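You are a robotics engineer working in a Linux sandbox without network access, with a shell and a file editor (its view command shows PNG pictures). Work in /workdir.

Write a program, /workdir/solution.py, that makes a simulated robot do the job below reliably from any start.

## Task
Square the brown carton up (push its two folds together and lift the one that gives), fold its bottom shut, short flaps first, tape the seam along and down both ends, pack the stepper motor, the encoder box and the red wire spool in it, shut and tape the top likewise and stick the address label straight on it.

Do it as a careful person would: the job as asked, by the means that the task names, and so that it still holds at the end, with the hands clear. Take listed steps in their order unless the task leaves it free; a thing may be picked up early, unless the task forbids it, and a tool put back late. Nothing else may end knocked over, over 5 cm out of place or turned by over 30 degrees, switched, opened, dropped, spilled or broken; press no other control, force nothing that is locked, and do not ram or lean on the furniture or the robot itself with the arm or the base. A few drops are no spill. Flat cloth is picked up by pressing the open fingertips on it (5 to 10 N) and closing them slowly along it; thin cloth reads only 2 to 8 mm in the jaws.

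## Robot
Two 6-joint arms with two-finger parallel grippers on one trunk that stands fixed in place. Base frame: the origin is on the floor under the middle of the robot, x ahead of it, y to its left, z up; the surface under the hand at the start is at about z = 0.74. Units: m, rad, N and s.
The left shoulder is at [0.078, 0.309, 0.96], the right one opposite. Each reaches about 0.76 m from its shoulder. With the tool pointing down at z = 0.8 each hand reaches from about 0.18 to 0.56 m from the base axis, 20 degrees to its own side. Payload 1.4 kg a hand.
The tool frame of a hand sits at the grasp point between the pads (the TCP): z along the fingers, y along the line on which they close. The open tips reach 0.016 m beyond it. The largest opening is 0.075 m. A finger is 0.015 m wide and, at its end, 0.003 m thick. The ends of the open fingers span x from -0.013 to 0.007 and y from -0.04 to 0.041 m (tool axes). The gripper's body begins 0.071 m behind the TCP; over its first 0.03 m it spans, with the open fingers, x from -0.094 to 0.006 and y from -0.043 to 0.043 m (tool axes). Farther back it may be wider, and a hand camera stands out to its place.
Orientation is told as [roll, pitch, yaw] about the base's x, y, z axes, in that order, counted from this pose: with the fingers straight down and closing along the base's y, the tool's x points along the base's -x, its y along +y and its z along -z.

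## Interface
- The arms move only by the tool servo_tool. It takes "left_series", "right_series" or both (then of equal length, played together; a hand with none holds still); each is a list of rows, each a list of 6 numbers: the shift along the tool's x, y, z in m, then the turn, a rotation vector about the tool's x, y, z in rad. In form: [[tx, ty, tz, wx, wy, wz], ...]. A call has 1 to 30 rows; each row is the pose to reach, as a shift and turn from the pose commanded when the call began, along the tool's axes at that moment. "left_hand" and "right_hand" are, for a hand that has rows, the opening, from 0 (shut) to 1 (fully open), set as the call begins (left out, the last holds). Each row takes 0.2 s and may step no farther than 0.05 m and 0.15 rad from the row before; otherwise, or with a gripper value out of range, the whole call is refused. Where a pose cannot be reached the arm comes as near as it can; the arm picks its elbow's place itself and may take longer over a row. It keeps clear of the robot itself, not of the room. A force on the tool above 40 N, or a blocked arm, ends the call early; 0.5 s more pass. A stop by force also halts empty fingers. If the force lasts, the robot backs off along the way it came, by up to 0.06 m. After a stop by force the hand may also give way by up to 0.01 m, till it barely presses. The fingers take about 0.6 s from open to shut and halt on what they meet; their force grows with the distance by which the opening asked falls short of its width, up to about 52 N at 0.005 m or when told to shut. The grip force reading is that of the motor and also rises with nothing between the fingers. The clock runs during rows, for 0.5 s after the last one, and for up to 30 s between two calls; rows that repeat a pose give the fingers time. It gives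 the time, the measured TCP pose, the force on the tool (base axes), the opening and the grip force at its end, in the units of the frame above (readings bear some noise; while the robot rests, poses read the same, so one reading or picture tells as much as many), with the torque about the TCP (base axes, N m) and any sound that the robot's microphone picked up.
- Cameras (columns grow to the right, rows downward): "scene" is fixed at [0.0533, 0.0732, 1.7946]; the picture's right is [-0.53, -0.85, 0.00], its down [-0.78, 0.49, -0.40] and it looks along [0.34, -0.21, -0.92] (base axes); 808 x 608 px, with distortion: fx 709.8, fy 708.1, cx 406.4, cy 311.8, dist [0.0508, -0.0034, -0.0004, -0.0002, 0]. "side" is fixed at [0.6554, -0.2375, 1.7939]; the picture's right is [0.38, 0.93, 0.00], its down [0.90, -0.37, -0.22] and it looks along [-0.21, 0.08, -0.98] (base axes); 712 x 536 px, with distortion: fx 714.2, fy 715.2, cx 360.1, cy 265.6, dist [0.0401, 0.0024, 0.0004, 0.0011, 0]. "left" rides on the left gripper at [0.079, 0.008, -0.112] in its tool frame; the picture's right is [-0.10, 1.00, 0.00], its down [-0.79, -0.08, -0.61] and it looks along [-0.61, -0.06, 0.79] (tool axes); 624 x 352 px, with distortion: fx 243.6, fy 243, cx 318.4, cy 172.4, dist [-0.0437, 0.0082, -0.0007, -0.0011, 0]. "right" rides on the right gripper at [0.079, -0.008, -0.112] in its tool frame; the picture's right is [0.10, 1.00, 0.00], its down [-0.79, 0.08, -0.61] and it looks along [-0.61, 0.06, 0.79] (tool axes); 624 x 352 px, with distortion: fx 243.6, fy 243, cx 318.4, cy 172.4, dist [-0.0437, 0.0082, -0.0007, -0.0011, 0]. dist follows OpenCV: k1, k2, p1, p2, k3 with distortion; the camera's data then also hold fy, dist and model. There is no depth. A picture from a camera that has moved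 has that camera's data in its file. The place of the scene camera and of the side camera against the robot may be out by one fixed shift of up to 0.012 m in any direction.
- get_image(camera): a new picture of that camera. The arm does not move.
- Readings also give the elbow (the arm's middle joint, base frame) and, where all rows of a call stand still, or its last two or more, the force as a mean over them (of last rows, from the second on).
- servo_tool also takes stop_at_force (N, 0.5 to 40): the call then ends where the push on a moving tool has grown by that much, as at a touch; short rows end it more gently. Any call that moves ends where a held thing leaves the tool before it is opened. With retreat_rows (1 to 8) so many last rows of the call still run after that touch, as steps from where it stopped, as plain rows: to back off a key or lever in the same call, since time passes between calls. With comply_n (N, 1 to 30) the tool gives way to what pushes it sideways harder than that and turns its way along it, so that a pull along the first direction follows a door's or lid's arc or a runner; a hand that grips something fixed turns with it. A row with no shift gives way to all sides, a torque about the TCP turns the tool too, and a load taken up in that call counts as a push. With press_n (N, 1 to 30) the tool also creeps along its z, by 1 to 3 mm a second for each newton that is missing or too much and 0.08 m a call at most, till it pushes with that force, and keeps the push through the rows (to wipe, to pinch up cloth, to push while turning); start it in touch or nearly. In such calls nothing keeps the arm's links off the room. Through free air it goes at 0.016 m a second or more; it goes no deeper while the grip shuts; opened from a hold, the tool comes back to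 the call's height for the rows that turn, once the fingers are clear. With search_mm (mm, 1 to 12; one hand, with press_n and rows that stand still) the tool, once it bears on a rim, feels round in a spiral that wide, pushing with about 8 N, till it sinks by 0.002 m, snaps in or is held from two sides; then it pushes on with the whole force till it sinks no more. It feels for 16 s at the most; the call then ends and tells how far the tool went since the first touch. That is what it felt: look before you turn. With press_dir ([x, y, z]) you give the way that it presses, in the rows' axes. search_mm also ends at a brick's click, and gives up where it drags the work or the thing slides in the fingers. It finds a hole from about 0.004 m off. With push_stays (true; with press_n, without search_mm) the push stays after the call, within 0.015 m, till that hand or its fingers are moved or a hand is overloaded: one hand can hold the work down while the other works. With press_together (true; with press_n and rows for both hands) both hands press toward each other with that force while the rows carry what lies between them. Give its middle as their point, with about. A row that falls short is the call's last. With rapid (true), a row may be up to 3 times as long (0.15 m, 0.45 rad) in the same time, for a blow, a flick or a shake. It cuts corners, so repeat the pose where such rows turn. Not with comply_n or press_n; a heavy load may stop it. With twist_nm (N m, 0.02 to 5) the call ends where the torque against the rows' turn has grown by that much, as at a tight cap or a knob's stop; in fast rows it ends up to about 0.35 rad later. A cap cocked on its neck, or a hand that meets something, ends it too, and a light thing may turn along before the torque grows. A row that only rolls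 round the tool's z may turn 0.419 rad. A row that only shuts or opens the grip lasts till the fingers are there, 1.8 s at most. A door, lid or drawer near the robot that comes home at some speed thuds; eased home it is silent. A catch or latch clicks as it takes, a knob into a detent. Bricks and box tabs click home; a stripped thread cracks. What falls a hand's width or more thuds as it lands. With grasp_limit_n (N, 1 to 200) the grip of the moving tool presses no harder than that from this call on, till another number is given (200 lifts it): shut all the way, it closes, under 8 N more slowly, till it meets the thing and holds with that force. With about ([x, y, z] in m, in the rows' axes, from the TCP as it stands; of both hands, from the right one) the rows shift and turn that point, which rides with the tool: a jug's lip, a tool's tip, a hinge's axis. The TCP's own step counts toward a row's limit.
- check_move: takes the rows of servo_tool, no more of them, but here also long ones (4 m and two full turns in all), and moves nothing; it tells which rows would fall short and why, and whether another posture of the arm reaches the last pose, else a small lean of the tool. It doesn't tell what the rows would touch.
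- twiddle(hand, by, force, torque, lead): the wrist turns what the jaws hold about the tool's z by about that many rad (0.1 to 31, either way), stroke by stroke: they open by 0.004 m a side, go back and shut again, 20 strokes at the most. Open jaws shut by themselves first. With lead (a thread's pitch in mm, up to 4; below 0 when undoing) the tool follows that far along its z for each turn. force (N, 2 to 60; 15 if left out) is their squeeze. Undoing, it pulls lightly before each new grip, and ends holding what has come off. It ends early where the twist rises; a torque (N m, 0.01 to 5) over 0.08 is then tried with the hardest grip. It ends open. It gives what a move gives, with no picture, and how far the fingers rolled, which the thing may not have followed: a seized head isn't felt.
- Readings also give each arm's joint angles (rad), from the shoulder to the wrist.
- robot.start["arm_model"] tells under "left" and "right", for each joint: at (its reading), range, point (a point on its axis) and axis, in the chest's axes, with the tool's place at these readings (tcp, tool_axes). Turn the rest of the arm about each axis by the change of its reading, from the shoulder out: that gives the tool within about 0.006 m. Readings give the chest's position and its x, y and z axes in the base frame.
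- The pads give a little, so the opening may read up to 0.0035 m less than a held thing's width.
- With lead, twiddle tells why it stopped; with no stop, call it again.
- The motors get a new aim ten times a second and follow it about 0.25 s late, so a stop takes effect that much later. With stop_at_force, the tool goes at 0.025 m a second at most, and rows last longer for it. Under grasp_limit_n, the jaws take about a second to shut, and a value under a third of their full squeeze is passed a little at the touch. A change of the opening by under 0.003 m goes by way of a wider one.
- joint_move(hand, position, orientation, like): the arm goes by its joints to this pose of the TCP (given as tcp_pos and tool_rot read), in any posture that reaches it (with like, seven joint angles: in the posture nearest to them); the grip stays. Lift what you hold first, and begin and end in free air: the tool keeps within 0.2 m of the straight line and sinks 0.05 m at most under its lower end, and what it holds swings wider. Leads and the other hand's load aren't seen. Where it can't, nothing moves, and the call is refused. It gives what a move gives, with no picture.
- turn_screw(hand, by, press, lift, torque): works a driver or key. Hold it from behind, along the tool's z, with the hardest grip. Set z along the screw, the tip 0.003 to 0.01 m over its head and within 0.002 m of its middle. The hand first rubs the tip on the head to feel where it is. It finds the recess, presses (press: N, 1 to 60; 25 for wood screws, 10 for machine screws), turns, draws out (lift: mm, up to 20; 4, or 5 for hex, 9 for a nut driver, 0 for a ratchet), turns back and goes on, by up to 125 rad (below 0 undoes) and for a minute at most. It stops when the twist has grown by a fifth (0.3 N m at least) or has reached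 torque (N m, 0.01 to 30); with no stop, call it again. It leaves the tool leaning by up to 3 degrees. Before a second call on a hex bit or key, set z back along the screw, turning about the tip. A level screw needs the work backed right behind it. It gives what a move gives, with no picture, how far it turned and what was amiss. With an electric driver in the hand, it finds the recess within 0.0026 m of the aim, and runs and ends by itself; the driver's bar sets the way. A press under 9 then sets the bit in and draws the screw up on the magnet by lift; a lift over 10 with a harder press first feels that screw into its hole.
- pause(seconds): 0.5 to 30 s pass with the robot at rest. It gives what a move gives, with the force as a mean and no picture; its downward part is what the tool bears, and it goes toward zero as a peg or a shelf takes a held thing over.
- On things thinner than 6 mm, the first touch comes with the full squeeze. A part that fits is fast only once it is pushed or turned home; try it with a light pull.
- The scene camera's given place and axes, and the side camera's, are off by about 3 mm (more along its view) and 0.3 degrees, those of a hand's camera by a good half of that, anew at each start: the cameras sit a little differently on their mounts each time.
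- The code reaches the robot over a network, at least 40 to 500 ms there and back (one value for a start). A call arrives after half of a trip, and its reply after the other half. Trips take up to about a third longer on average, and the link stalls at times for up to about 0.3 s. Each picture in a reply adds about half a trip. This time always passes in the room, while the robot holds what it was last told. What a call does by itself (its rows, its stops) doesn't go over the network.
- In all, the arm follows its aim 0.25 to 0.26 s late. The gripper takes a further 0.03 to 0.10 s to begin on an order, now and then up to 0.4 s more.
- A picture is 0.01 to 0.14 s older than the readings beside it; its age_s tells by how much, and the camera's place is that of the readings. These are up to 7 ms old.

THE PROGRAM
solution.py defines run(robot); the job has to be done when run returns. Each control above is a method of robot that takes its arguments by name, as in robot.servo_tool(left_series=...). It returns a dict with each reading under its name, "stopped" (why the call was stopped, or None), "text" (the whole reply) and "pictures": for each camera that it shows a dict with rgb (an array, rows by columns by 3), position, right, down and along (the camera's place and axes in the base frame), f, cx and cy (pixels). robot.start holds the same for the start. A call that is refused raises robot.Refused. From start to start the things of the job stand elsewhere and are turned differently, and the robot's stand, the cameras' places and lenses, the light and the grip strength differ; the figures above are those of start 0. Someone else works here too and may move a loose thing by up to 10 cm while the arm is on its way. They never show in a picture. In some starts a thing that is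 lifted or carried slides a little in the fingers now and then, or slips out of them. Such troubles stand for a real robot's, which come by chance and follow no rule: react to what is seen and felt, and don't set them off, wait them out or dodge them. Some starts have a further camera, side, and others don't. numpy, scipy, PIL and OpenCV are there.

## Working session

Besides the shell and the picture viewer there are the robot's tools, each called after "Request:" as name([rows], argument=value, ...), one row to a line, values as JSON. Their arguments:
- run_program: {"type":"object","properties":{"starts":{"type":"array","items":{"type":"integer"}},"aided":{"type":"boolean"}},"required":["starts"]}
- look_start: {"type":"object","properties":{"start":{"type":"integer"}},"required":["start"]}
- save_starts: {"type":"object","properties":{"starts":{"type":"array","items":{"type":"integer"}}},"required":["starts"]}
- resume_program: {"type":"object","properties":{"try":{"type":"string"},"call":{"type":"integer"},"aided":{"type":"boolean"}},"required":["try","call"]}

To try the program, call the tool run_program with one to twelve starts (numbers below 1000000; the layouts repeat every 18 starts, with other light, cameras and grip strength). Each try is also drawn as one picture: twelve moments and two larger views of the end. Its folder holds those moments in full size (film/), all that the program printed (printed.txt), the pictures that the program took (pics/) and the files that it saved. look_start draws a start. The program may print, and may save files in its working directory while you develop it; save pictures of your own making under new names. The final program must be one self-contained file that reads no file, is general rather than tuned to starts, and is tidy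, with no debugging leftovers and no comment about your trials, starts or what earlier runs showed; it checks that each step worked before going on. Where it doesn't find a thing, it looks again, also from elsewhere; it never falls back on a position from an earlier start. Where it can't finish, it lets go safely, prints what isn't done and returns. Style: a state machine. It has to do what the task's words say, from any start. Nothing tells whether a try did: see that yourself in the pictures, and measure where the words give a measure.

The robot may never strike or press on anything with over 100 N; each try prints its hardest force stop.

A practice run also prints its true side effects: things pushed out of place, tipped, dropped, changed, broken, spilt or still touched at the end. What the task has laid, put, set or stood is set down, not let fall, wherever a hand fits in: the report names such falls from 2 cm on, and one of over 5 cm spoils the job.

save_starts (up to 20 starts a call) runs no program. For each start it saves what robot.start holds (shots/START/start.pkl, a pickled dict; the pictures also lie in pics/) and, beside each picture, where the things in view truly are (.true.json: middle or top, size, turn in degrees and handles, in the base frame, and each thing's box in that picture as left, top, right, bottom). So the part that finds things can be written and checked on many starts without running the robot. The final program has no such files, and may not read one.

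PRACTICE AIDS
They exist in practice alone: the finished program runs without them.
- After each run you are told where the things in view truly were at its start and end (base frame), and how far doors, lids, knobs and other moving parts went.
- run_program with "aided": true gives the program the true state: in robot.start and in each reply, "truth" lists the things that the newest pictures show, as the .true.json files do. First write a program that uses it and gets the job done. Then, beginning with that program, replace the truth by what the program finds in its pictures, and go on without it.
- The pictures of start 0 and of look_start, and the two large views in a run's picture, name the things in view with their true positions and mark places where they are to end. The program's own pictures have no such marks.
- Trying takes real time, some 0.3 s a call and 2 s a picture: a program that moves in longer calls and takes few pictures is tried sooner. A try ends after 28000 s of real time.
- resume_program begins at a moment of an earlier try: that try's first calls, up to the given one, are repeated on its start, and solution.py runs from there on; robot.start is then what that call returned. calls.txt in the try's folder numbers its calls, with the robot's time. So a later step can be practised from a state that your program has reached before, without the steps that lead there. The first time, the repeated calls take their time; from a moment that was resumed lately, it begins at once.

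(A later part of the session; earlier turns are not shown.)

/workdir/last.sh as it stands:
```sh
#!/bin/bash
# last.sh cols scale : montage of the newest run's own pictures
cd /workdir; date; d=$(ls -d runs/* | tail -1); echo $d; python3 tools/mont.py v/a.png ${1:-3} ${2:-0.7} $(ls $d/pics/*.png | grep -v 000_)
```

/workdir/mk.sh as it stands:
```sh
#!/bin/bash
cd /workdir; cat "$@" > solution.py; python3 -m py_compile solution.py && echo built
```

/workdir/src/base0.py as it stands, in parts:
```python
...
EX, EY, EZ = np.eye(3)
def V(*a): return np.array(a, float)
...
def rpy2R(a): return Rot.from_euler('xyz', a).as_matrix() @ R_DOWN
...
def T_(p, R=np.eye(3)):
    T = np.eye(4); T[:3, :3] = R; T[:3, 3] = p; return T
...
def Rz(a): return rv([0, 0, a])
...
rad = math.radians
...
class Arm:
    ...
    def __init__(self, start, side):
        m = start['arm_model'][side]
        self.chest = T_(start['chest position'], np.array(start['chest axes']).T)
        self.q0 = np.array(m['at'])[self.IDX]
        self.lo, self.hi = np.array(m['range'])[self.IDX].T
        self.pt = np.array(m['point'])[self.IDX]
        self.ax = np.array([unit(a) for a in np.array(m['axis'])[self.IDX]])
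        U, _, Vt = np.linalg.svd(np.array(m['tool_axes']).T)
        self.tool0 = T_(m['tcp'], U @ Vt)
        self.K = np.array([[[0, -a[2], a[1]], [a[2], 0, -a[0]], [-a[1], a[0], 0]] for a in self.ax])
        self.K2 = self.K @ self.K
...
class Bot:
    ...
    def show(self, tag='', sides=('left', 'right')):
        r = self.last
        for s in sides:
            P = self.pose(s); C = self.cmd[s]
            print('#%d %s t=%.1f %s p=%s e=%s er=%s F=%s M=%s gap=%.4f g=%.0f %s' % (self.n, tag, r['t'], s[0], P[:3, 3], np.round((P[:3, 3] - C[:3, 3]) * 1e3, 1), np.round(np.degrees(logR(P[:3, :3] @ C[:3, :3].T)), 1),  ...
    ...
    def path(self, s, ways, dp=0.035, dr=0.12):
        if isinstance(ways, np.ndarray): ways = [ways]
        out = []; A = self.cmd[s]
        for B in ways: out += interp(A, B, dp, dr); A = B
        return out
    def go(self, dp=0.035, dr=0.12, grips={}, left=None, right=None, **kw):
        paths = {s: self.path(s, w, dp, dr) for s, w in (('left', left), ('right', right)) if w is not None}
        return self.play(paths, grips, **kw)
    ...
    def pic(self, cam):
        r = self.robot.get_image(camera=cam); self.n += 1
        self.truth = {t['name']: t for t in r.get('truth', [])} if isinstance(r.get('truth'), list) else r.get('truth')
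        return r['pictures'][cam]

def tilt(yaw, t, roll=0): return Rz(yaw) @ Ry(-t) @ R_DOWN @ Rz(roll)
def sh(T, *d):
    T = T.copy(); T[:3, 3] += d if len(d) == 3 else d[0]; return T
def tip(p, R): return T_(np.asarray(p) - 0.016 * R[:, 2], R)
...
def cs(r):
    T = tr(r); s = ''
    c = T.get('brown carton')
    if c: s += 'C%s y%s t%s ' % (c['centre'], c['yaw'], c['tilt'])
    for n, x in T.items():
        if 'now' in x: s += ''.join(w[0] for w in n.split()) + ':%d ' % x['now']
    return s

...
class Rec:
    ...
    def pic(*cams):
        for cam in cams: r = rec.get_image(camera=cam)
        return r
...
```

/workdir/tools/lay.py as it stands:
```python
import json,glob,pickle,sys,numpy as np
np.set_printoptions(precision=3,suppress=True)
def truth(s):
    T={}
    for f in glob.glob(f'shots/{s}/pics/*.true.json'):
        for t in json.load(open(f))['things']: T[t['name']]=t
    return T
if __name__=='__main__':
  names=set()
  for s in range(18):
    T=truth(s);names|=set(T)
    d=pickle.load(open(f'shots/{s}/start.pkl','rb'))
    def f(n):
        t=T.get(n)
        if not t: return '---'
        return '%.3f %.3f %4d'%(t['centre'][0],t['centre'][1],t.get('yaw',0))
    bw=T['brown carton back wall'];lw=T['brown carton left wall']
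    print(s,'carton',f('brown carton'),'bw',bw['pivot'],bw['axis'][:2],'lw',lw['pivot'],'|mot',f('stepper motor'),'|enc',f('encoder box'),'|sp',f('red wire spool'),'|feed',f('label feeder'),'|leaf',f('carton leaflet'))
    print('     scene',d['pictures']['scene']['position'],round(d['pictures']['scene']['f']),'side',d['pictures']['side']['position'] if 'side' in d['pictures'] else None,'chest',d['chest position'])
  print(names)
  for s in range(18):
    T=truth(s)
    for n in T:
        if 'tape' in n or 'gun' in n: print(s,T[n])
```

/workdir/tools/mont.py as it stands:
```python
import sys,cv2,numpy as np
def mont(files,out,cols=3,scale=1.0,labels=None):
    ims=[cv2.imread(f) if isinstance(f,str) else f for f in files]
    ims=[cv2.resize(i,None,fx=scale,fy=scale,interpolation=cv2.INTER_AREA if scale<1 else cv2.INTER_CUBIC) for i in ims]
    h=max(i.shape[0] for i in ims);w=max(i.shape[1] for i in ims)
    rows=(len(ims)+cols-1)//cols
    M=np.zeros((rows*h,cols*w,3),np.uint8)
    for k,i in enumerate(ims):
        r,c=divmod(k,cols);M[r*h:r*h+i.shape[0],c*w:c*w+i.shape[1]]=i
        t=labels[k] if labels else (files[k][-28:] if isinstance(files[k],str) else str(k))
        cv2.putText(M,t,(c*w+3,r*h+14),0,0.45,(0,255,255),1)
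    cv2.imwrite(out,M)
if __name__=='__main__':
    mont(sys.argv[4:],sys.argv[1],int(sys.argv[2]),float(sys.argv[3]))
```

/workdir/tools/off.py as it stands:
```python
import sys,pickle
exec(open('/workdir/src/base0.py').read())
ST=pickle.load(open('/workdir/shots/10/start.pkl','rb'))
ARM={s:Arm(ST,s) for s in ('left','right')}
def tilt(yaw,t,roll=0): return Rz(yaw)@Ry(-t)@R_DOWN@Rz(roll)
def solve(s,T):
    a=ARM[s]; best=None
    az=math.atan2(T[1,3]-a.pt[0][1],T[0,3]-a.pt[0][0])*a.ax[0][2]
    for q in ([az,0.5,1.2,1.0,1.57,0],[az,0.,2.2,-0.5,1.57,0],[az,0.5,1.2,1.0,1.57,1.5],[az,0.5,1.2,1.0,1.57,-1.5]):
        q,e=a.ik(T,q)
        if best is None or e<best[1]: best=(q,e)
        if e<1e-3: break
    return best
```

Request:
resume_program(try="005_start10", call=12, aided=true)

```text
start 10: the program ran to its end; ended at 55 s after 17 calls; force stops 0; side effects: none; picture: runs/007_start10/film.png
truly, at the start (base frame, m): brown carton middle [0.45, -0.11, 0.742], turned -90.0 degrees; stepper motor middle [0.615, 0.005, 0.77], turned -65.0 degrees; brown carton inside top [0.41, -0.11, 0.823], turned -90.0 degrees; encoder box middle [0.308, 0.22, 0.762], turned 65.0 degrees; red wire spool middle [0.505, 0.165, 0.759], turned 92.0 degrees; address label middle [0.575, 0.145, 0.815], turned -90.0 degrees; brown carton left bottom flap middle [0.368, -0.08, 0.748], turned to 0.0 degrees (shut 90.0, open 0.0); brown carton front bottom flap middle [0.364, -0.11, 0.742], turned to 0.0 degrees (shut 90.0, open 0.0); brown carton left wall middle [0.45, -0.08, 0.748], turned to 2.0 degrees (shut 90.0, open 0.0); brown carton back bottom flap middle [0.364, -0.27, 0.751], turned to 0.0 degrees (shut 90.0, open 0.0); brown carton right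 bottom flap middle [0.368, -0.3, 0.745], turned to -0.0 degrees (shut 90.0, open 0.0); brown carton back wall middle [0.45, -0.27, 0.751], turned to 178.0 degrees (shut 90.0, open 0.0); brown carton left top flap middle [0.532, -0.08, 0.748], turned to 0.0 degrees (shut 90.0, open 0.0); brown carton front top flap middle [0.536, -0.11, 0.742], turned to 0.0 degrees (shut 90.0, open 0.0); brown carton right wall middle [0.45, -0.3, 0.745], turned to 2.0 degrees (shut 90.0, open 0.0); brown carton back top flap middle [0.536, -0.27, 0.751], turned to 0.0 degrees (shut 90.0, open 0.0)
truly, at the end (base frame, m): brown carton middle [0.451, -0.024, 0.742], turned -89.0 degrees; stepper motor middle [0.615, 0.005, 0.77], turned -65.0 degrees; brown carton inside top [0.411, -0.025, 0.824], turned -89.0 degrees; encoder box middle [0.308, 0.22, 0.762], turned 65.0 degrees; red wire spool middle [0.505, 0.165, 0.759], turned 92.0 degrees; address label middle [0.576, 0.145, 0.815], turned -90.0 degrees; brown carton back wall middle [0.453, -0.145, 0.851], turned to 138.9 degrees (shut 90.0, open 0.0); brown carton right wall middle [0.454, -0.196, 0.795], turned to 41.1 degrees (shut 90.0, open 0.0); brown carton back bottom flap middle [0.367, -0.146, 0.85], turned to 0.0 degrees (shut 90.0, open 0.0); brown carton right bottom flap middle [0.372, -0.197, 0.795], turned to 0.1 degrees (shut 90.0, open 0.0); brown carton back top flap middle [0.539, -0.143, 0.853], turned to -1.2 degrees (shut 90.0, open 0.0); brown carton right top flap middle [0.537, -0.194, 0.796], turned to 0.3 degrees (shut 90.0, open 0.0); brown carton left bottom flap middle [0.367, 0.025, 0.797], turned to 0.0 degrees (shut 90.0, open 0.0); brown carton left wall middle [0.45, 0.027, 0.798], turned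 to 41.1 degrees (shut 90.0, open 0.0); brown carton front bottom flap middle [0.365, -0.026, 0.742], turned to 0.7 degrees (shut 90.0, open 0.0); brown carton left top flap middle [0.532, 0.027, 0.797], turned to 3.7 degrees (shut 90.0, open 0.0)
truly, parts that move: brown carton left bottom flap turns from 90 (shut) to 0 (open) degrees: 0 at the start, 0 to 0 on the way, 0 at the end; brown carton front bottom flap turns from 90 (shut) to 0 (open) degrees: 0 at the start, 0 to 0.7 on the way, 0.7 at the end; brown carton left wall turns from 90 (shut) to 0 (open) degrees: 2 at the start, 2 to 105.7 on the way, 41.1 at the end; brown carton back bottom flap turns from 90 (shut) to 0 (open) degrees: 0 at the start, 0 to 0 on the way, 0 at the end; brown carton right bottom flap turns from 90 (shut) to 0 (open) degrees: -0 at the start, -0 to 0.1 on the way, 0.1 at the end; brown carton back wall turns from 90 (shut) to 0 (open) degrees: 178 at the start, 74.3 to 178 on the way, 138.9 at the end; brown carton left top flap turns from 90 (shut) to 0 (open) degrees: 0 at the start, 0 to 5.3 on the way, 3.7 at the end; brown carton front top flap turns from 90 (shut) to 0 (open) degrees: 0 at the start, -1.2 to 3.8 on the way, -1.1 at the end
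#13 hook t=18.6 r p=[ 0.454  -0.2092  0.8379] e=[ 2.   1.8 16.6] er=[ 1.5 -0.8 -0.3] F=[4.4, -0.1, 7.0] M=[0.07, 0.09, 0.08] gap=0.0000 g=45 
C[0.454, -0.101, 0.743] y-88.0 t1 rw:97 lw:97 rbf:0 rtf:0 ltf:0 lbf:0 bw:82 ftf:0 fbf:0 bbf:0 
C[0.453, -0.101, 0.742] y-88.0 t0 rw:97 rbf:0 rtf:0 bw:82 lbf:0 fbf:0 bbf:0 ftf:0 btf:0 lw:97 
#16 a115 t=22.2 r p=[ 0.454  -0.1744  0.8258] e=[ 2.  -3.2 17. ] er=[ 0.4 -0.9 -0.3] F=[-0.8, -1.8, 5.0] M=[0.16, 0.18, 0.02] gap=0.0000 g=44 
C[0.454, -0.066, 0.742] y-88.0 t0 rw:101 rbf:0 rtf:0 lbf:0 fbf:0 bw:78 ftf:0 bbf:0 lw:101 btf:0 
#17 a130 t=23.6 r p=[ 0.4662 -0.1379  0.8107] e=[14.2 -2.  24.4] er=[ 1.4 -3.8  0.7] F=[-8.4, -5.1, 7.8] M=[0.26, -0.55, 0.19] gap=0.0000 g=45 
C[0.454, -0.028, 0.744] y-89.0 t3 rw:101 rtf:0 rbf:0 lbf:0 bbf:0 ftf:2 fbf:0 lw:101 bw:78 btf:0 
#18 a140 t=24.8 r p=[ 0.4698 -0.1308  0.8073] e=[ 17.8 -14.6  40.7] er=[-0.5 -4.5  1.4] F=[-4.1, -7.2, 14.6] M=[0.16, -0.73, 0.28] gap=0.0000 g=45 
C[0.454, -0.028, 0.745] y-89.0 t4 rw:105 rtf:0 rbf:0 bbf:0 lbf:0 ftf:3 fbf:0 bw:74 lw:105 btf:-3 
C[0.452, -0.025, 0.742] y-88.0 t1 lbf:0 lw:50 rw:50 rbf:0 rtf:0 bw:129 bbf:0 btf:-1 ltf:5 
C[0.452, -0.025, 0.742] y-88.0 t1 lbf:0 lw:50 rw:50 rbf:0 rtf:0 bw:129 bbf:0 btf:-1 ltf:5 
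#23 top t=38.1 r p=[0.4507 0.0352 0.8341] e=[ -1.3 -12.   13.7] er=[ 0.2  0.1 -0.2] F=[-1.3, -1.5, -0.7] M=[0.13, -0.02, 0.06] gap=0.0000 g=44 
C[0.452, -0.025, 0.742] y-89.0 t1 lw:48 ltf:4 lbf:0 ftf:-1 fbf:0 bw:131 btf:-1 bbf:0 rw:48 
released C[0.452, -0.025, 0.742] y-89.0 t1 bw:131 bbf:0 btf:-1 lbf:0 rw:48 lw:48 rbf:0 rtf:0 ltf:4 fbf:0 
#26 top t=49.1 r p=[0.4505 0.057  0.789 ] e=[-1.5 -2.8  8.5] er=[ 1.1 -0.7 -0.2] F=[-4.4, -3.6, 2.7] M=[0.12, -0.1, 0.07] gap=0.0000 g=45 
C[0.451, -0.024, 0.742] y-89.0 t1 lw:41 ltf:3 lbf:0 ftf:-1 fbf:0 bw:138 btf:-1 bbf:0 rw:41 
released C[0.451, -0.024, 0.742] y-89.0 t1 bw:138 bbf:0 btf:-1 lbf:0 lw:41 rw:41 ltf:3 rbf:0 rtf:0 fbf:0 
real 60 s
```

```bash
cd /workdir; ./last.sh; head -8 runs/007*/printed.txt | cut -c1-150
```

```text
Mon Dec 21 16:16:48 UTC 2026
runs/007_start10
#13 hook t=18.6 r p=[ 0.454  -0.2092  0.8379] e=[ 2.   1.8 16.6] er=[ 1.5 -0.8 -0.3] F=[4.4, -0.1, 7.0] M=[0.07, 0.09, 0.08] gap=0.0000 g=45 
C[0.454, -0.101, 0.743] y-88.0 t1 rw:97 lw:97 rbf:0 rtf:0 ltf:0 lbf:0 bw:82 ftf:0 fbf:0 bbf:0 
C[0.453, -0.101, 0.742] y-88.0 t0 rw:97 rbf:0 rtf:0 bw:82 lbf:0 fbf:0 bbf:0 ftf:0 btf:0 lw:97 
#16 a115 t=22.2 r p=[ 0.454  -0.1744  0.8258] e=[ 2.  -3.2 17. ] er=[ 0.4 -0.9 -0.3] F=[-0.8, -1.8, 5.0] M=[0.16, 0.18, 0.02] gap=0.0000 g=44 
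C[0.454, -0.066, 0.742] y-88.0 t0 rw:101 rbf:0 rtf:0 lbf:0 fbf:0 bw:78 ftf:0 bbf:0 lw:101 btf:0 
#17 a130 t=23.6 r p=[ 0.4662 -0.1379  0.8107] e=[14.2 -2.  24.4] er=[ 1.4 -3.8  0.7] F=[-8.4, -5.1, 7.8] M=[0.26, -0.55, 0.19] gap=0.0000 g=45 
C[0.454, -0.028, 0.744] y-89.0 t3 rw:101 rtf:0 rbf:0 lbf:0 bbf:0 ftf:2 fbf:0 lw:101 bw:78 btf:0 
#18 a140 t=24.8 r p=[ 0.4698 -0.1308  0.8073] e=[ 17.8 -14.6  40.7] er=[-0.5 -4.5  1.4] F=[-4.1, -7.2, 14.6] M=[0.16, -0.73, 0.28] gap=0.0000 g=45 
```

View /workdir/v/a.png

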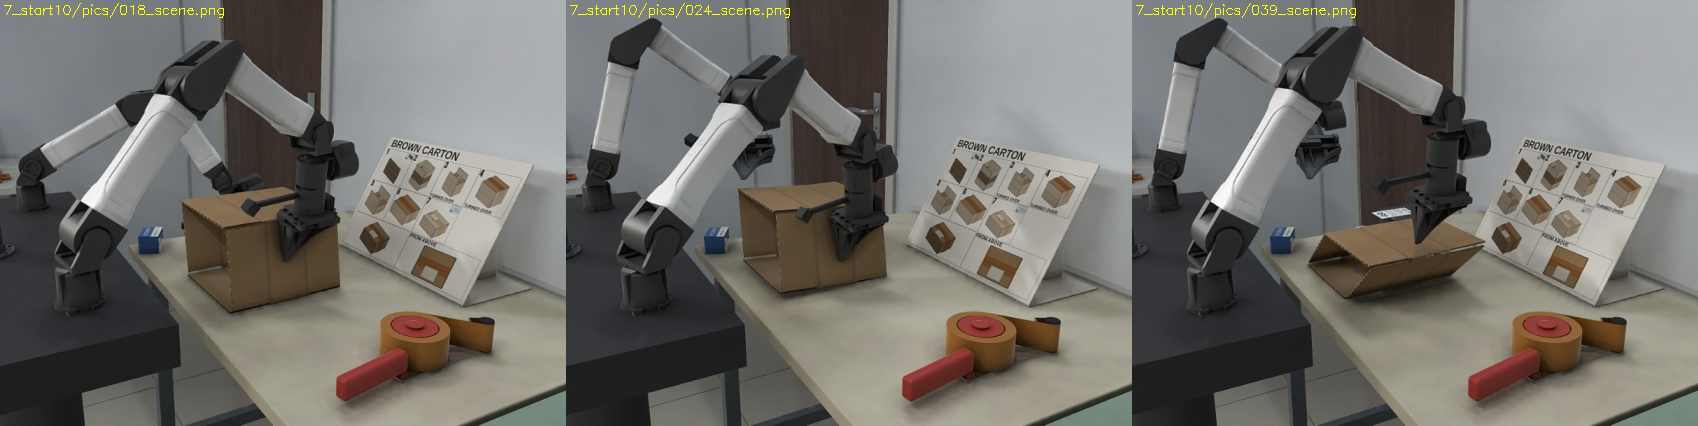

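```bash
cd /workdir; cat > exp/e7.py <<'EOF'
FROM=(5,16)
def main(b):
    RL = tilt(rad(-90), rad(55), rad(-90))
    L = tip([0.45, 0.012, 0.74], RL)
    G=0.03
    def hand(p,t):
        return tip(p,tilt(rad(90),rad(t),rad(90)))
    def arc(a,dy,dz,t):
        return hand([0.45,-0.211-0.16*math.cos(rad(a))+dy,0.743+0.16*math.sin(rad(a))+dz],t)
    b.go(right=[arc(43,-0.04,0.03,45),arc(43,-0.03,0.0,55)],grips={'right':G/0.075})
    r=b.go(right=[arc(43,0.012,0,55),arc(60,0.015,-0.005,50),arc(80,0.015,-0.012,45),arc(100,0.015,-0.02,35)],dp=0.015); b.show('100',['right']); print(cs(r))
    b.pic('scene')
    r=b.go(left=[sh(L,-0.03,0.02,0.02),sh(L,-0.1,0.1,0.2)]); print(cs(r))
    for amax in (130,150,168):
        for a in np.arange(110,amax+1,20 if amax<160 else 19.3):
            r=b.go(right=arc(a,0.012,-0.025,20 if a<125 else 5),dp=0.015); print(a,b.last['right_force'],cs(r))
        if amax==150: b.pic('scene')
        r=b.go(right=[arc(a,0.01,-0.02,20) for a in np.arange(amax-10,95,-10)],dp=0.015); print('back',b.last['right_force'],cs(r))
    r=b.go(right=[arc(90,0.005,-0.01,35),arc(70,-0.005,0,35),arc(60,-0.03,0.05,35)],dp=0.015); print('released',cs(r))
    r=b.robot.pause(seconds=3); print(cs(r))
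    b.pic('scene')
EOF
./mk.sh src/base0.py exp/e7.py
```

```text
built
```

Request:
resume_program(try="005_start10", call=16, aided=true)

```text
start 10: the program ran to its end; ended at 57 s after 20 calls; force stops 2, the hardest at 42 N; side effects: none; picture: runs/008_start10/film.png
truly, at the start (base frame, m): brown carton middle [0.45, -0.11, 0.742], turned -90.0 degrees; stepper motor middle [0.615, 0.005, 0.77], turned -65.0 degrees; brown carton inside top [0.41, -0.11, 0.823], turned -90.0 degrees; encoder box middle [0.308, 0.22, 0.762], turned 65.0 degrees; red wire spool middle [0.505, 0.165, 0.759], turned 92.0 degrees; address label middle [0.575, 0.145, 0.815], turned -90.0 degrees; brown carton left bottom flap middle [0.368, -0.08, 0.748], turned to 0.0 degrees (shut 90.0, open 0.0); brown carton front bottom flap middle [0.364, -0.11, 0.742], turned to 0.0 degrees (shut 90.0, open 0.0); brown carton left wall middle [0.45, -0.08, 0.748], turned to 2.0 degrees (shut 90.0, open 0.0); brown carton back bottom flap middle [0.364, -0.27, 0.751], turned to 0.0 degrees (shut 90.0, open 0.0); brown carton right bottom flap middle [0.368, -0.3, 0.745], turned to -0.0 degrees (shut 90.0, open 0.0); brown carton back wall middle [0.45, -0.27, 0.751], turned to 178.0 degrees (shut 90.0, open 0.0); brown carton left top flap middle [0.532, -0.08, 0.748], turned to 0.0 degrees (shut 90.0, open 0.0); brown carton front top flap middle [0.536, -0.11, 0.742], turned to 0.0 degrees (shut 90.0, open 0.0); brown carton right wall middle [0.45, -0.3, 0.745], turned to 2.0 degrees (shut 90.0, open 0.0); brown carton back top flap middle [0.536, -0.27, 0.751], turned to 0.0 degrees (shut 90.0, open 0.0)
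truly, at the end (base frame, m): brown carton middle [0.475, -0.149, 0.742], turned -90.0 degrees; stepper motor middle [0.624, 0.009, 0.77], turned -76.0 degrees; brown carton inside top [0.436, -0.149, 0.823], turned -90.0 degrees; encoder box middle [0.308, 0.22, 0.762], turned 65.0 degrees; red wire spool middle [0.505, 0.165, 0.759], turned 92.0 degrees; address label middle [0.576, 0.145, 0.815], turned -90.0 degrees; brown carton right wall middle [0.476, -0.272, 0.823], turned to 81.6 degrees (shut 90.0, open 0.0); brown carton right bottom flap middle [0.393, -0.273, 0.822], turned to 0.1 degrees (shut 90.0, open 0.0); brown carton back wall middle [0.475, -0.172, 0.904], turned to 98.4 degrees (shut 90.0, open 0.0); brown carton right top flap middle [0.558, -0.272, 0.822], turned to -0.0 degrees (shut 90.0, open 0.0); brown carton back bottom flap middle [0.389, -0.172, 0.904], turned to 0.0 degrees (shut 90.0, open 0.0); brown carton back top flap middle [0.562, -0.172, 0.905], turned to -1.2 degrees (shut 90.0, open 0.0); brown carton left bottom flap middle [0.392, -0.049, 0.823], turned to -0.0 degrees (shut 90.0, open 0.0); brown carton left wall middle [0.475, -0.049, 0.823], turned to 81.6 degrees (shut 90.0, open 0.0); red tape gun middle [0.494, -0.511, 0.769], turned 10.0 degrees; brown carton front bottom flap middle [0.389, -0.149, 0.742], turned to 0.7 degrees (shut 90.0, open 0.0)
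truly, parts that move: brown carton left bottom flap turns from 90 (shut) to 0 (open) degrees: 0 at the start, 0 to 0 on the way, -0 at the end; brown carton front bottom flap turns from 90 (shut) to 0 (open) degrees: 0 at the start, 0 to 0.7 on the way, 0.7 at the end; brown carton left wall turns from 90 (shut) to 0 (open) degrees: 2 at the start, 2 to 135.1 on the way, 81.6 at the end; brown carton back bottom flap turns from 90 (shut) to 0 (open) degrees: 0 at the start, 0 to 0 on the way, 0 at the end; brown carton right bottom flap turns from 90 (shut) to 0 (open) degrees: -0 at the start, -0 to 0.1 on the way, 0.1 at the end; brown carton back wall turns from 90 (shut) to 0 (open) degrees: 178 at the start, 45 to 178 on the way, 98.4 at the end; brown carton left top flap turns from 90 (shut) to 0 (open) degrees: 0 at the start, 0 to 0 on the way, 0 at the end; brown carton front top flap turns from 90 (shut) to 0 (open) degrees: 0 at the start, 0 to 0.1 on the way, 0.1 at the end
#18 100 t=26.6 r p=[ 0.4486 -0.1595  0.9048] e=[-1.4 17.9 11.1] er=[-9.6 -1.4 -0.7] F=[-2.3, 3.8, 16.7] M=[0.05, 0.1, 0.03] gap=0.0313 g=8 
C[0.453, -0.1, 0.743] y-89.0 t1 lw:110 rw:110 ltf:0 bw:69 lbf:0 rbf:0 rtf:0 bbf:0 btf:0 ftf:0 
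C[0.454, -0.105, 0.742] y-88.0 t0 rw:112 bw:67 rbf:0 rtf:0 bbf:0 btf:0 lbf:0 lw:112 fbf:0 ftf:0 
110 [-6.1, -0.2, 14.6] C[0.456, -0.151, 0.742] y-88.0 t0 rw:135 bw:45 rbf:0 rtf:0 bbf:0 btf:0 fbf:0 ftf:0 lw:135 lbf:0 
130 [-6.4, -2.8, 27.8] C[0.456, -0.151, 0.742] y-88.0 t0 bw:45 rw:135 rbf:0 bbf:0 rtf:0 btf:0 fbf:0 ftf:0 lw:135 lbf:0 
back [1.4, 4.6, 7.2] C[0.461, -0.175, 0.742] y-88.0 t0 rw:135 bw:45 rbf:0 rtf:0 bbf:0 btf:0 fbf:0 ftf:0 lw:135 lbf:0 
110 [-7.4, -4.1, 15.4] C[0.461, -0.175, 0.742] y-88.0 t0 rw:135 bw:45 rbf:0 rtf:0 bbf:0 btf:0 fbf:0 ftf:0 lw:135 lbf:0 
130 [-4.6, -2.5, 28.9] C[0.461, -0.175, 0.742] y-88.0 t0 bw:45 rw:135 bbf:0 rbf:0 btf:0 rtf:0 fbf:0 ftf:0 lw:135 lbf:0 
150 [-6.4, -3.2, 5.0] C[0.453, -0.18, 0.742] y-89.0 t0 bw:45 rw:135 bbf:0 rbf:0 btf:0 rtf:0 fbf:0 ftf:0 lw:135 lbf:0 
back [5.3, 1.9, 1.4] C[0.471, -0.139, 0.742] y-90.0 t0 rw:125 rbf:0 bw:54 rtf:0 bbf:0 btf:-1 fbf:0 lbf:0 ftf:0 lw:125 
110.0 [3.5, -0.3, 2.0] C[0.469, -0.135, 0.742] y-91.0 t0 rw:131 rbf:0 bw:48 rtf:0 bbf:0 btf:-1 fbf:0 ftf:0 lbf:0 lw:131 
129.3 [-9.8, -7.0, 5.6] C[0.474, -0.1, 0.742] y-89.0 t0 rw:135 bw:45 rbf:0 bbf:0 rtf:0 btf:-1 fbf:0 lbf:0 ftf:0 lw:135 
148.60000000000002 [-5.1, -11.7, 21.5] C[0.475, -0.095, 0.742] y-90.0 t0 rw:135 bw:45 rbf:0 bbf:0 rtf:0 btf:-2 fbf:0 lbf:0 ftf:0 lw:135 
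167.90000000000003 [2.6, 1.0, 4.7] C[0.461, -0.104, 0.742] y-93.0 t0 rw:135 bw:45 rbf:0 bbf:0 rtf:0 btf:-1 fbf:0 lbf:0 ftf:0 lw:135 
back [4.4, 2.0, 1.3] C[0.475, -0.148, 0.742] y-90.0 t0 rw:128 rbf:0 bw:51 rtf:0 bbf:0 btf:-1 fbf:0 ftf:0 lbf:0 lw:128 
released C[0.475, -0.149, 0.742] y-90.0 t0 rw:81 rbf:0 bw:98 rtf:0 bbf:0 btf:-1 lbf:0 lw:81 fbf:0 
C[0.475, -0.149, 0.742] y-90.0 t0 rw:81 rbf:0 bw:98 rtf:0 bbf:0 btf:-1 lbf:0 lw:81 fbf:0 
real 61 s
```

```bash
cd /workdir; ./last.sh
```

```text
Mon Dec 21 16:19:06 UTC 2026
runs/008_start10
```

View /workdir/v/a.png

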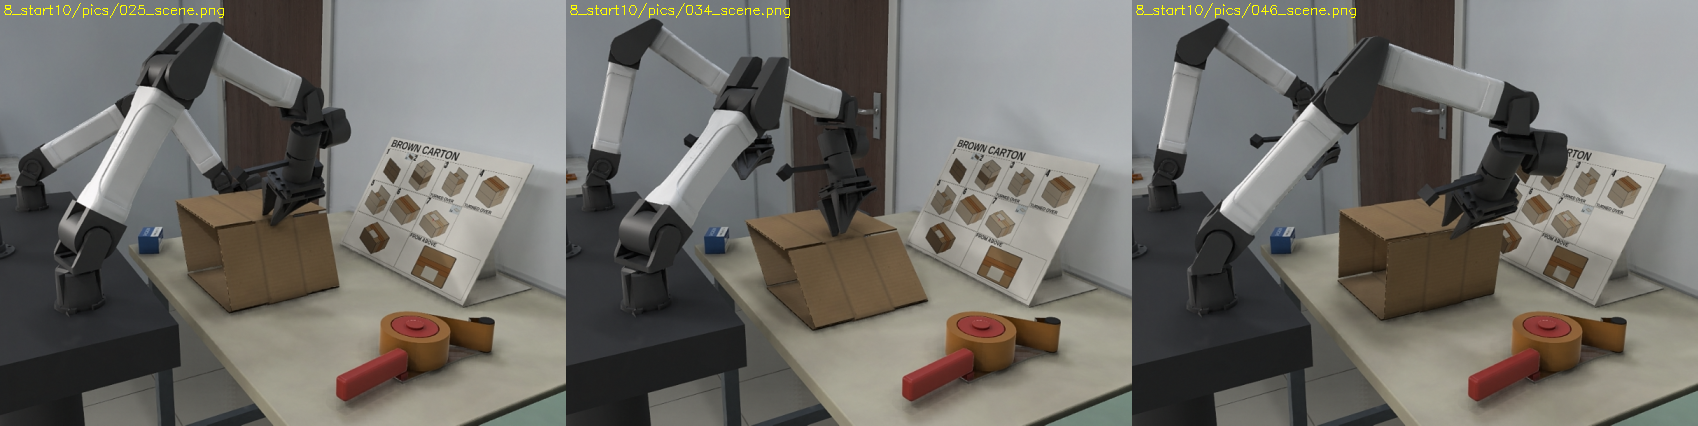

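```bash
cd /workdir
cat > tools/cam.py <<'EOF'
import numpy as np,cv2,json
def proj(c,P):
    P=np.atleast_2d(P)-np.array(c['position']); R=np.array([c['right'],c['down'],c['along']])
    K=np.array([[c['f'],0,c['cx']],[0,c.get('fy',c['f']),c['cy']],[0,0,1.]])
    return cv2.projectPoints(P@R.T,np.zeros(3),np.zeros(3),K,np.array(c.get('dist',[0]*5),float))[0][:,0]
def ray(c,uv):
    K=np.array([[c['f'],0,c['cx']],[0,c.get('fy',c['f']),c['cy']],[0,0,1.]])
    n=cv2.undistortPoints(np.array(uv,float).reshape(-1,1,2),K,np.array(c.get('dist',[0]*5),float))[:,0]
    return np.c_[n,np.ones(len(n))]@np.array([c['right'],c['down'],c['along']])
def load(f):
    c=json.load(open(f[:-4]+'.json')); c['rgb']=cv2.imread(f)[:,:,::-1].copy(); return c
def ortho(c,o,u,v,nu,nv,res,grid=0.02):
    """view of the plane o+a*u+b*v, a in nu, b in nv"""
    a=np.arange(nu[0],nu[1],res);b=np.arange(nv[0],nv[1],res)
    A,B=np.meshgrid(a,b);P=np.array(o)+A[...,None]*u+B[...,None]*v
    uv=proj(c,P.reshape(-1,3)).reshape(*A.shape,2).astype(np.float32)
    im=cv2.remap(c['rgb'][:,:,::-1],uv[...,0],uv[...,1],cv2.INTER_CUBIC)
    im=(255*(im/255.)**0.7).astype(np.uint8); ov=im.copy()
    if grid:
        for x in np.arange(np.ceil(nu[0]/grid)*grid,nu[1],grid):
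            i=int(round((x-nu[0])/res));cv2.line(ov,(i,0),(i,len(b)),(0,255,255),1);cv2.putText(im,'%d'%round(x*1e3),(i+1,len(b)-4),0,0.35,(0,0,255));cv2.putText(ov,'%d'%round(x*1e3),(i+1,len(b)-4),0,0.35,(0,0,255))
        for x in np.arange(np.ceil(nv[0]/grid)*grid,nv[1],grid):
            i=int(round((x-nv[0])/res));cv2.line(ov,(0,i),(len(a),i),(0,255,255),1);cv2.putText(im,'%d'%round(x*1e3),(1,i-1),0,0.35,(0,0,255));cv2.putText(ov,'%d'%round(x*1e3),(1,i-1),0,0.35,(0,0,255))
    return cv2.addWeighted(im,0.75,ov,0.25,0)
EOF
python3 - <<'EOF'
exec(open('/workdir/tools/off.py').read()); sys.path.insert(0,'tools')
from cam import *; from mont import mont
ims=[]
for s,side,y in ((7,'right',-0.0),(15,'right',0.0)):
    d=pickle.load(open(f'shots/{s}/start.pkl','rb')); T=T_(d[side+'_tcp_pos'],rpy2R(d[side+'_tool_rot']))
    ims.append(ortho(d['pictures']['scene'],T[:3,3]+y*T[:3,1],-T[:3,0],T[:3,2],(-0.13,0.16),(-0.30,0.04),0.0005))
c=load('runs/003_start10/pics/012_right.png'); c0=load('runs/003_start10/pics/000_right.png')
for cc in (c,c0):
  cc.update(position=[0.079,-0.008,-0.112],right=[0.10,0.995,0],down=[-0.79,0.08,-0.61],along=[-0.61,0.06,0.79])
  ims.append(ortho(cc,[0.006,0,0],EY,EZ,(-0.08,0.08),(-0.12,0.03),0.0003,0.01))
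mont(ims[:2]+[np.vstack(ims[2:])[::1]],'v/a.png',3)
EOF
```

```text
(no output)
```

View /workdir/v/a.png

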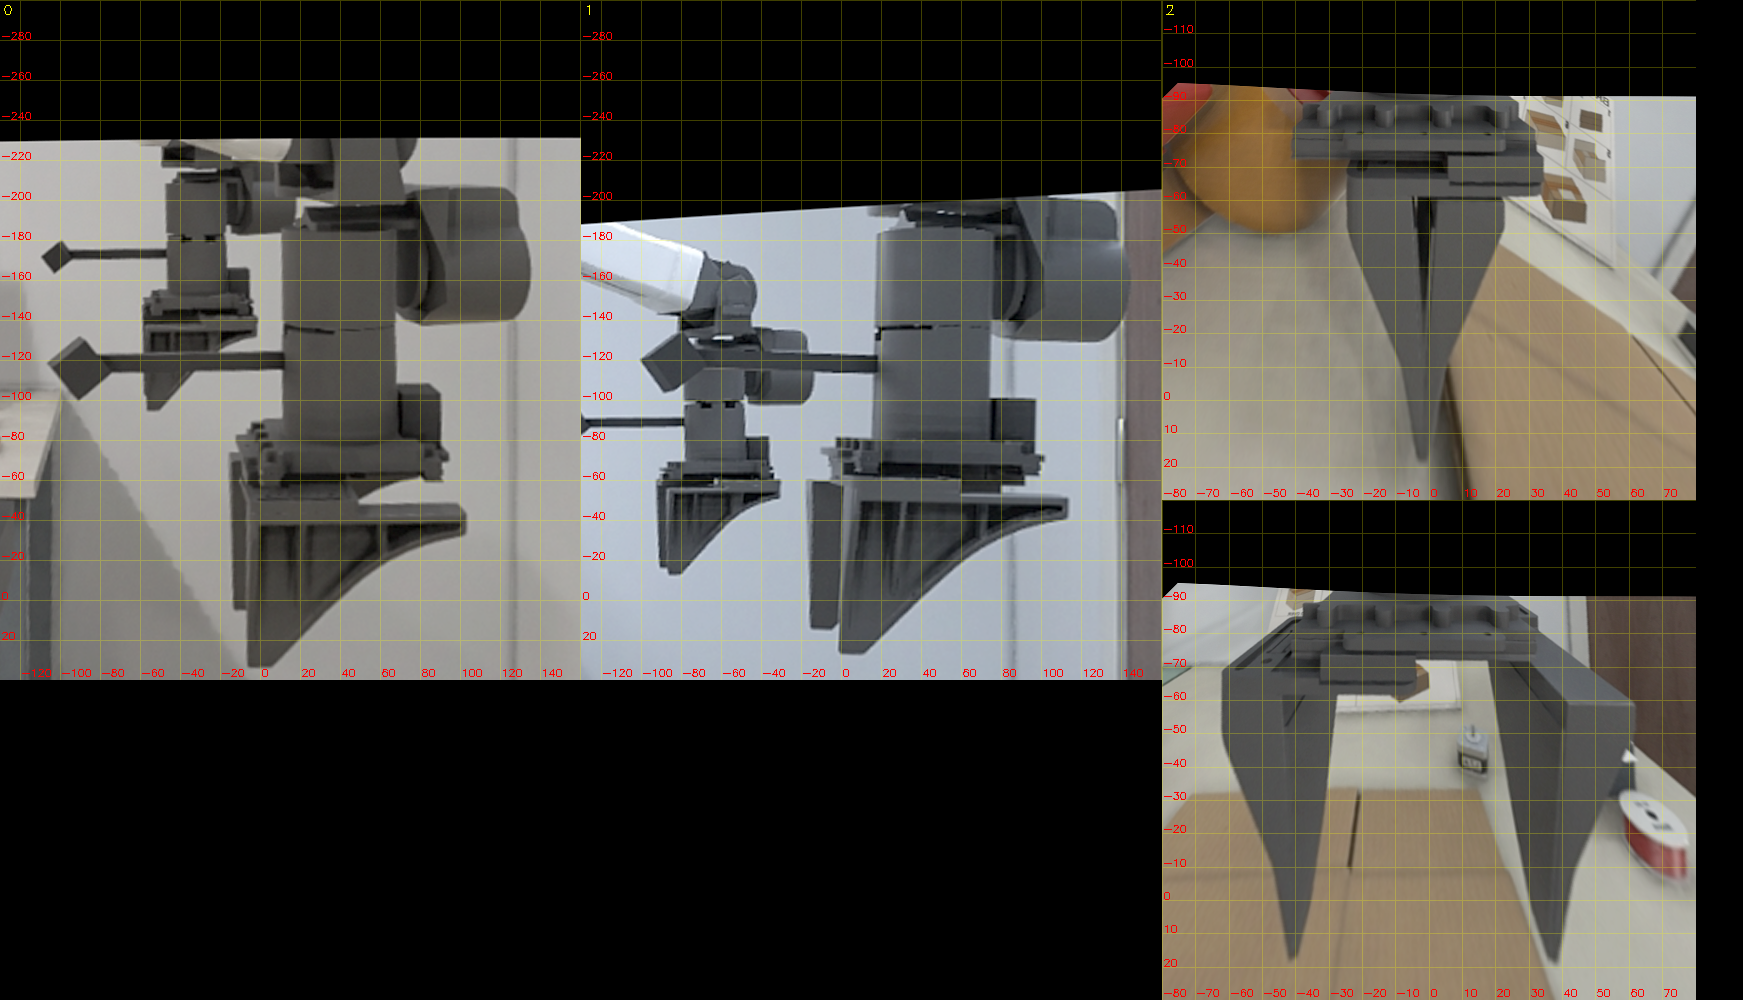

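```bash
cd /workdir; cat > tools/ov.py <<'EOF'
exec(open('/workdir/tools/off.py').read()); sys.path.insert(0,'/workdir/tools')
from cam import *; from mont import mont; from lay import truth
def flatpose(s):
    T=truth(s); a=np.array(T['brown carton back wall']['pivot']); b=np.array(T['brown carton left wall']['pivot'])
    ax=-np.array(T['brown carton back wall']['axis'])
    yaw=math.atan2(*(b-a)[1::-1])-math.pi/2
    u=V(-math.sin(yaw),math.cos(yaw),0)
    c=(a+b)/2+u*0.08
    return c[0],c[1],yaw
def flatpts(x,y,yaw):
    P=np.array([[-.1255,.19,.745],[.1255,.19,.745],[.1255,-.19,.752],[-.1255,-.19,.752]])
    return P@Rz(yaw).T+[x,y,0]
EOF
python3 - <<'EOF'
exec(open('/workdir/tools/ov.py').read())
ims=[]
for s,f in [(10,'runs/002_start10/pics/%s.png'%n) for n in ('000_right','002_right','013_right','000_left','012_left')]+[(s,f'shots/{s}/pics/000_right.png') for s in (0,1,4,7)]:
    c=load(f); im=c['rgb'][:,:,::-1].copy(); P=flatpts(*flatpose(s))
    Q=np.vstack([np.linspace(P[i],P[(i+1)%4],10) for i in range(4)])
    cv2.polylines(im,[proj(c,Q).astype(np.int32)],True,(0,255,0),1); ims.append(im)
mont(ims,'v/a.png',3)
EOF
```

```text
(no output)
```

View /workdir/v/a.png

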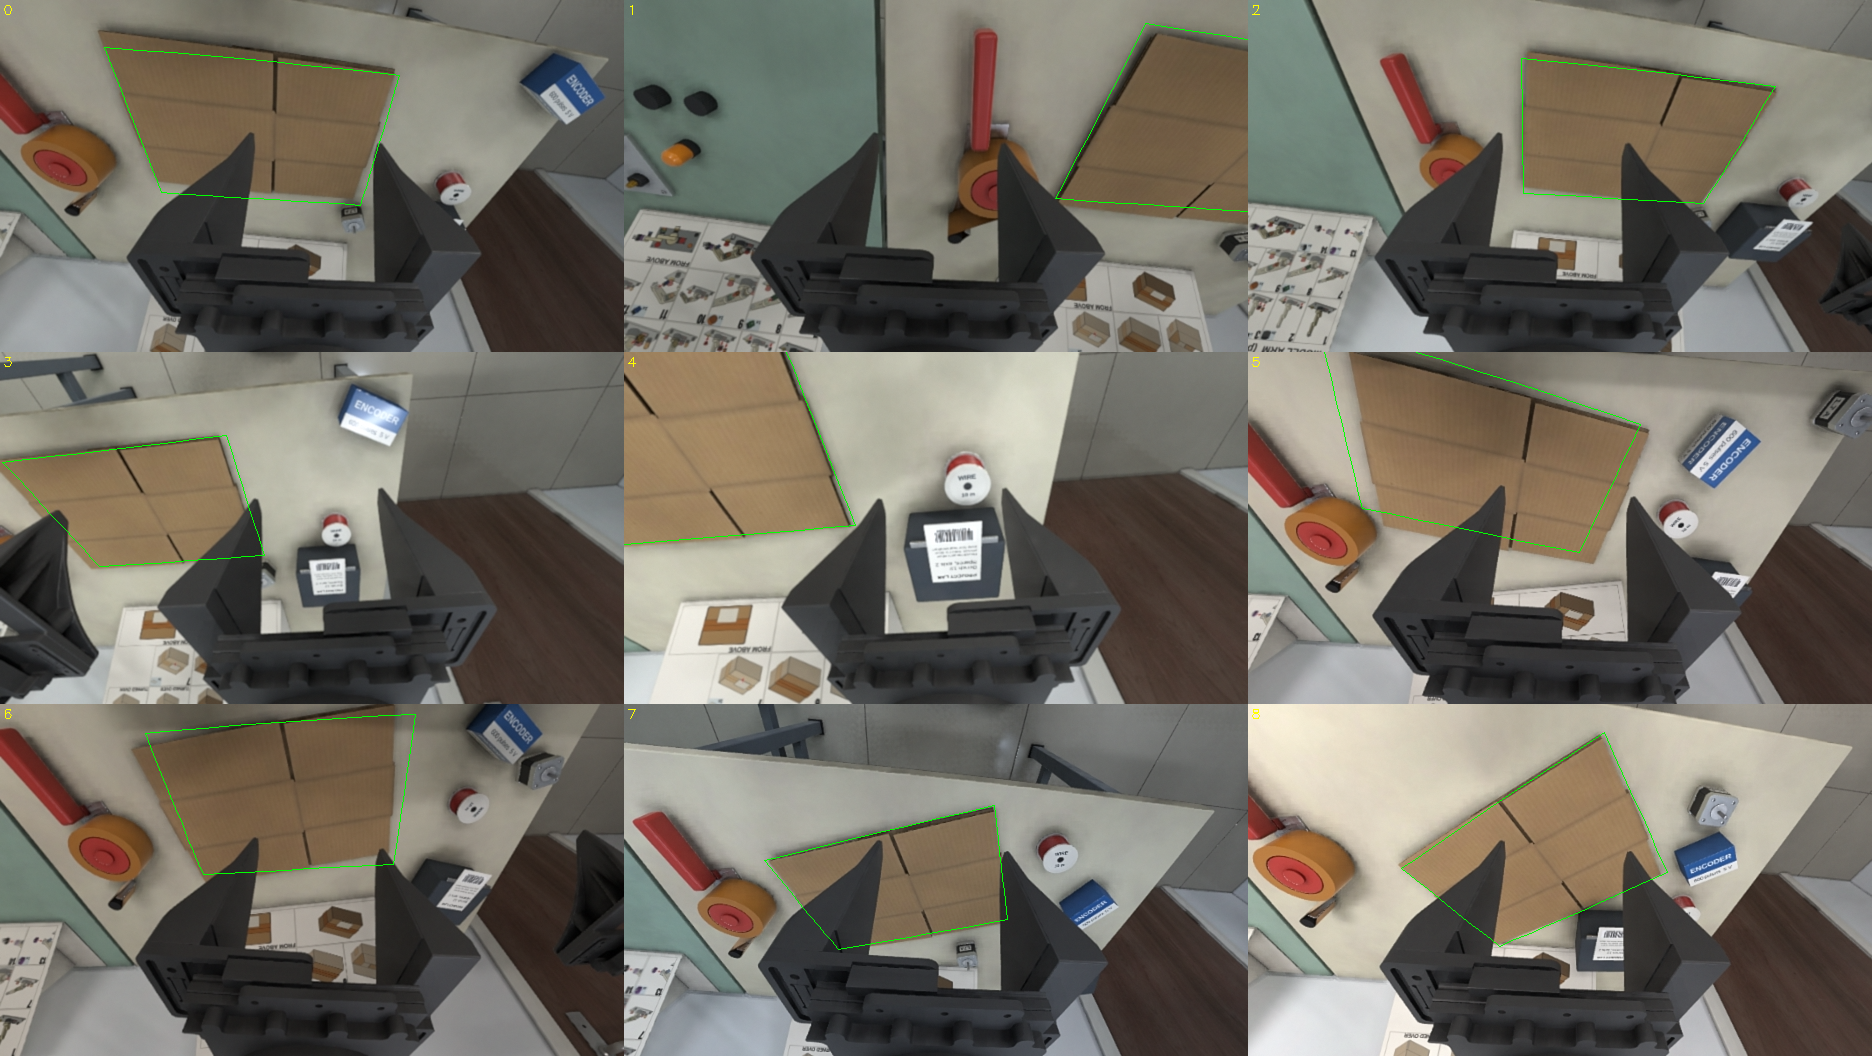

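Request:
save_starts(starts=[28,46,29,47,34,52,22,1000,2001,3002,40003,500004,600005,700006,999999,123456])

```text
shots/28: start.pkl, pics/000_scene.true.json, pics/000_right.true.json, pics/000_left.true.json, pics/000_side.true.json
shots/46: start.pkl, pics/000_scene.true.json, pics/000_right.true.json, pics/000_left.true.json, pics/000_side.true.json
shots/29: start.pkl, pics/000_scene.true.json, pics/000_right.true.json, pics/000_left.true.json, pics/000_side.true.json
shots/47: start.pkl, pics/000_scene.true.json, pics/000_right.true.json, pics/000_left.true.json, pics/000_side.true.json
shots/34: start.pkl, pics/000_scene.true.json, pics/000_right.true.json, pics/000_left.true.json, pics/000_side.true.json
shots/52: start.pkl, pics/000_scene.true.json, pics/000_right.true.json, pics/000_left.true.json, pics/000_side.true.json
shots/22: start.pkl, pics/000_scene.true.json, pics/000_right.true.json, pics/000_left.true.json, pics/000_side.true.json
shots/1000: start.pkl, pics/000_scene.true.json, pics/000_right.true.json, pics/000_left.true.json, pics/000_side.true.json
shots/2001: start.pkl, pics/000_scene.true.json, pics/000_right.true.json, pics/000_left.true.json, pics/000_side.true.json
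shots/3002: start.pkl, pics/000_scene.true.json, pics/000_right.true.json, pics/000_left.true.json, pics/000_side.true.json
shots/40003: start.pkl, pics/000_scene.true.json, pics/000_right.true.json, pics/000_left.true.json, pics/000_side.true.json
shots/500004: start.pkl, pics/000_scene.true.json, pics/000_right.true.json, pics/000_left.true.json, pics/000_side.true.json
shots/600005: start.pkl, pics/000_scene.true.json, pics/000_right.true.json, pics/000_left.true.json, pics/000_side.true.json
shots/700006: start.pkl, pics/000_scene.true.json, pics/000_right.true.json, pics/000_left.true.json, pics/000_side.true.json
shots/999999: start.pkl, pics/000_scene.true.json, pics/000_right.true.json, pics/000_left.true.json, pics/000_side.true.json
shots/123456: start.pkl, pics/000_scene.true.json, pics/000_right.true.json, pics/000_left.true.json, pics/000_side.true.json
```

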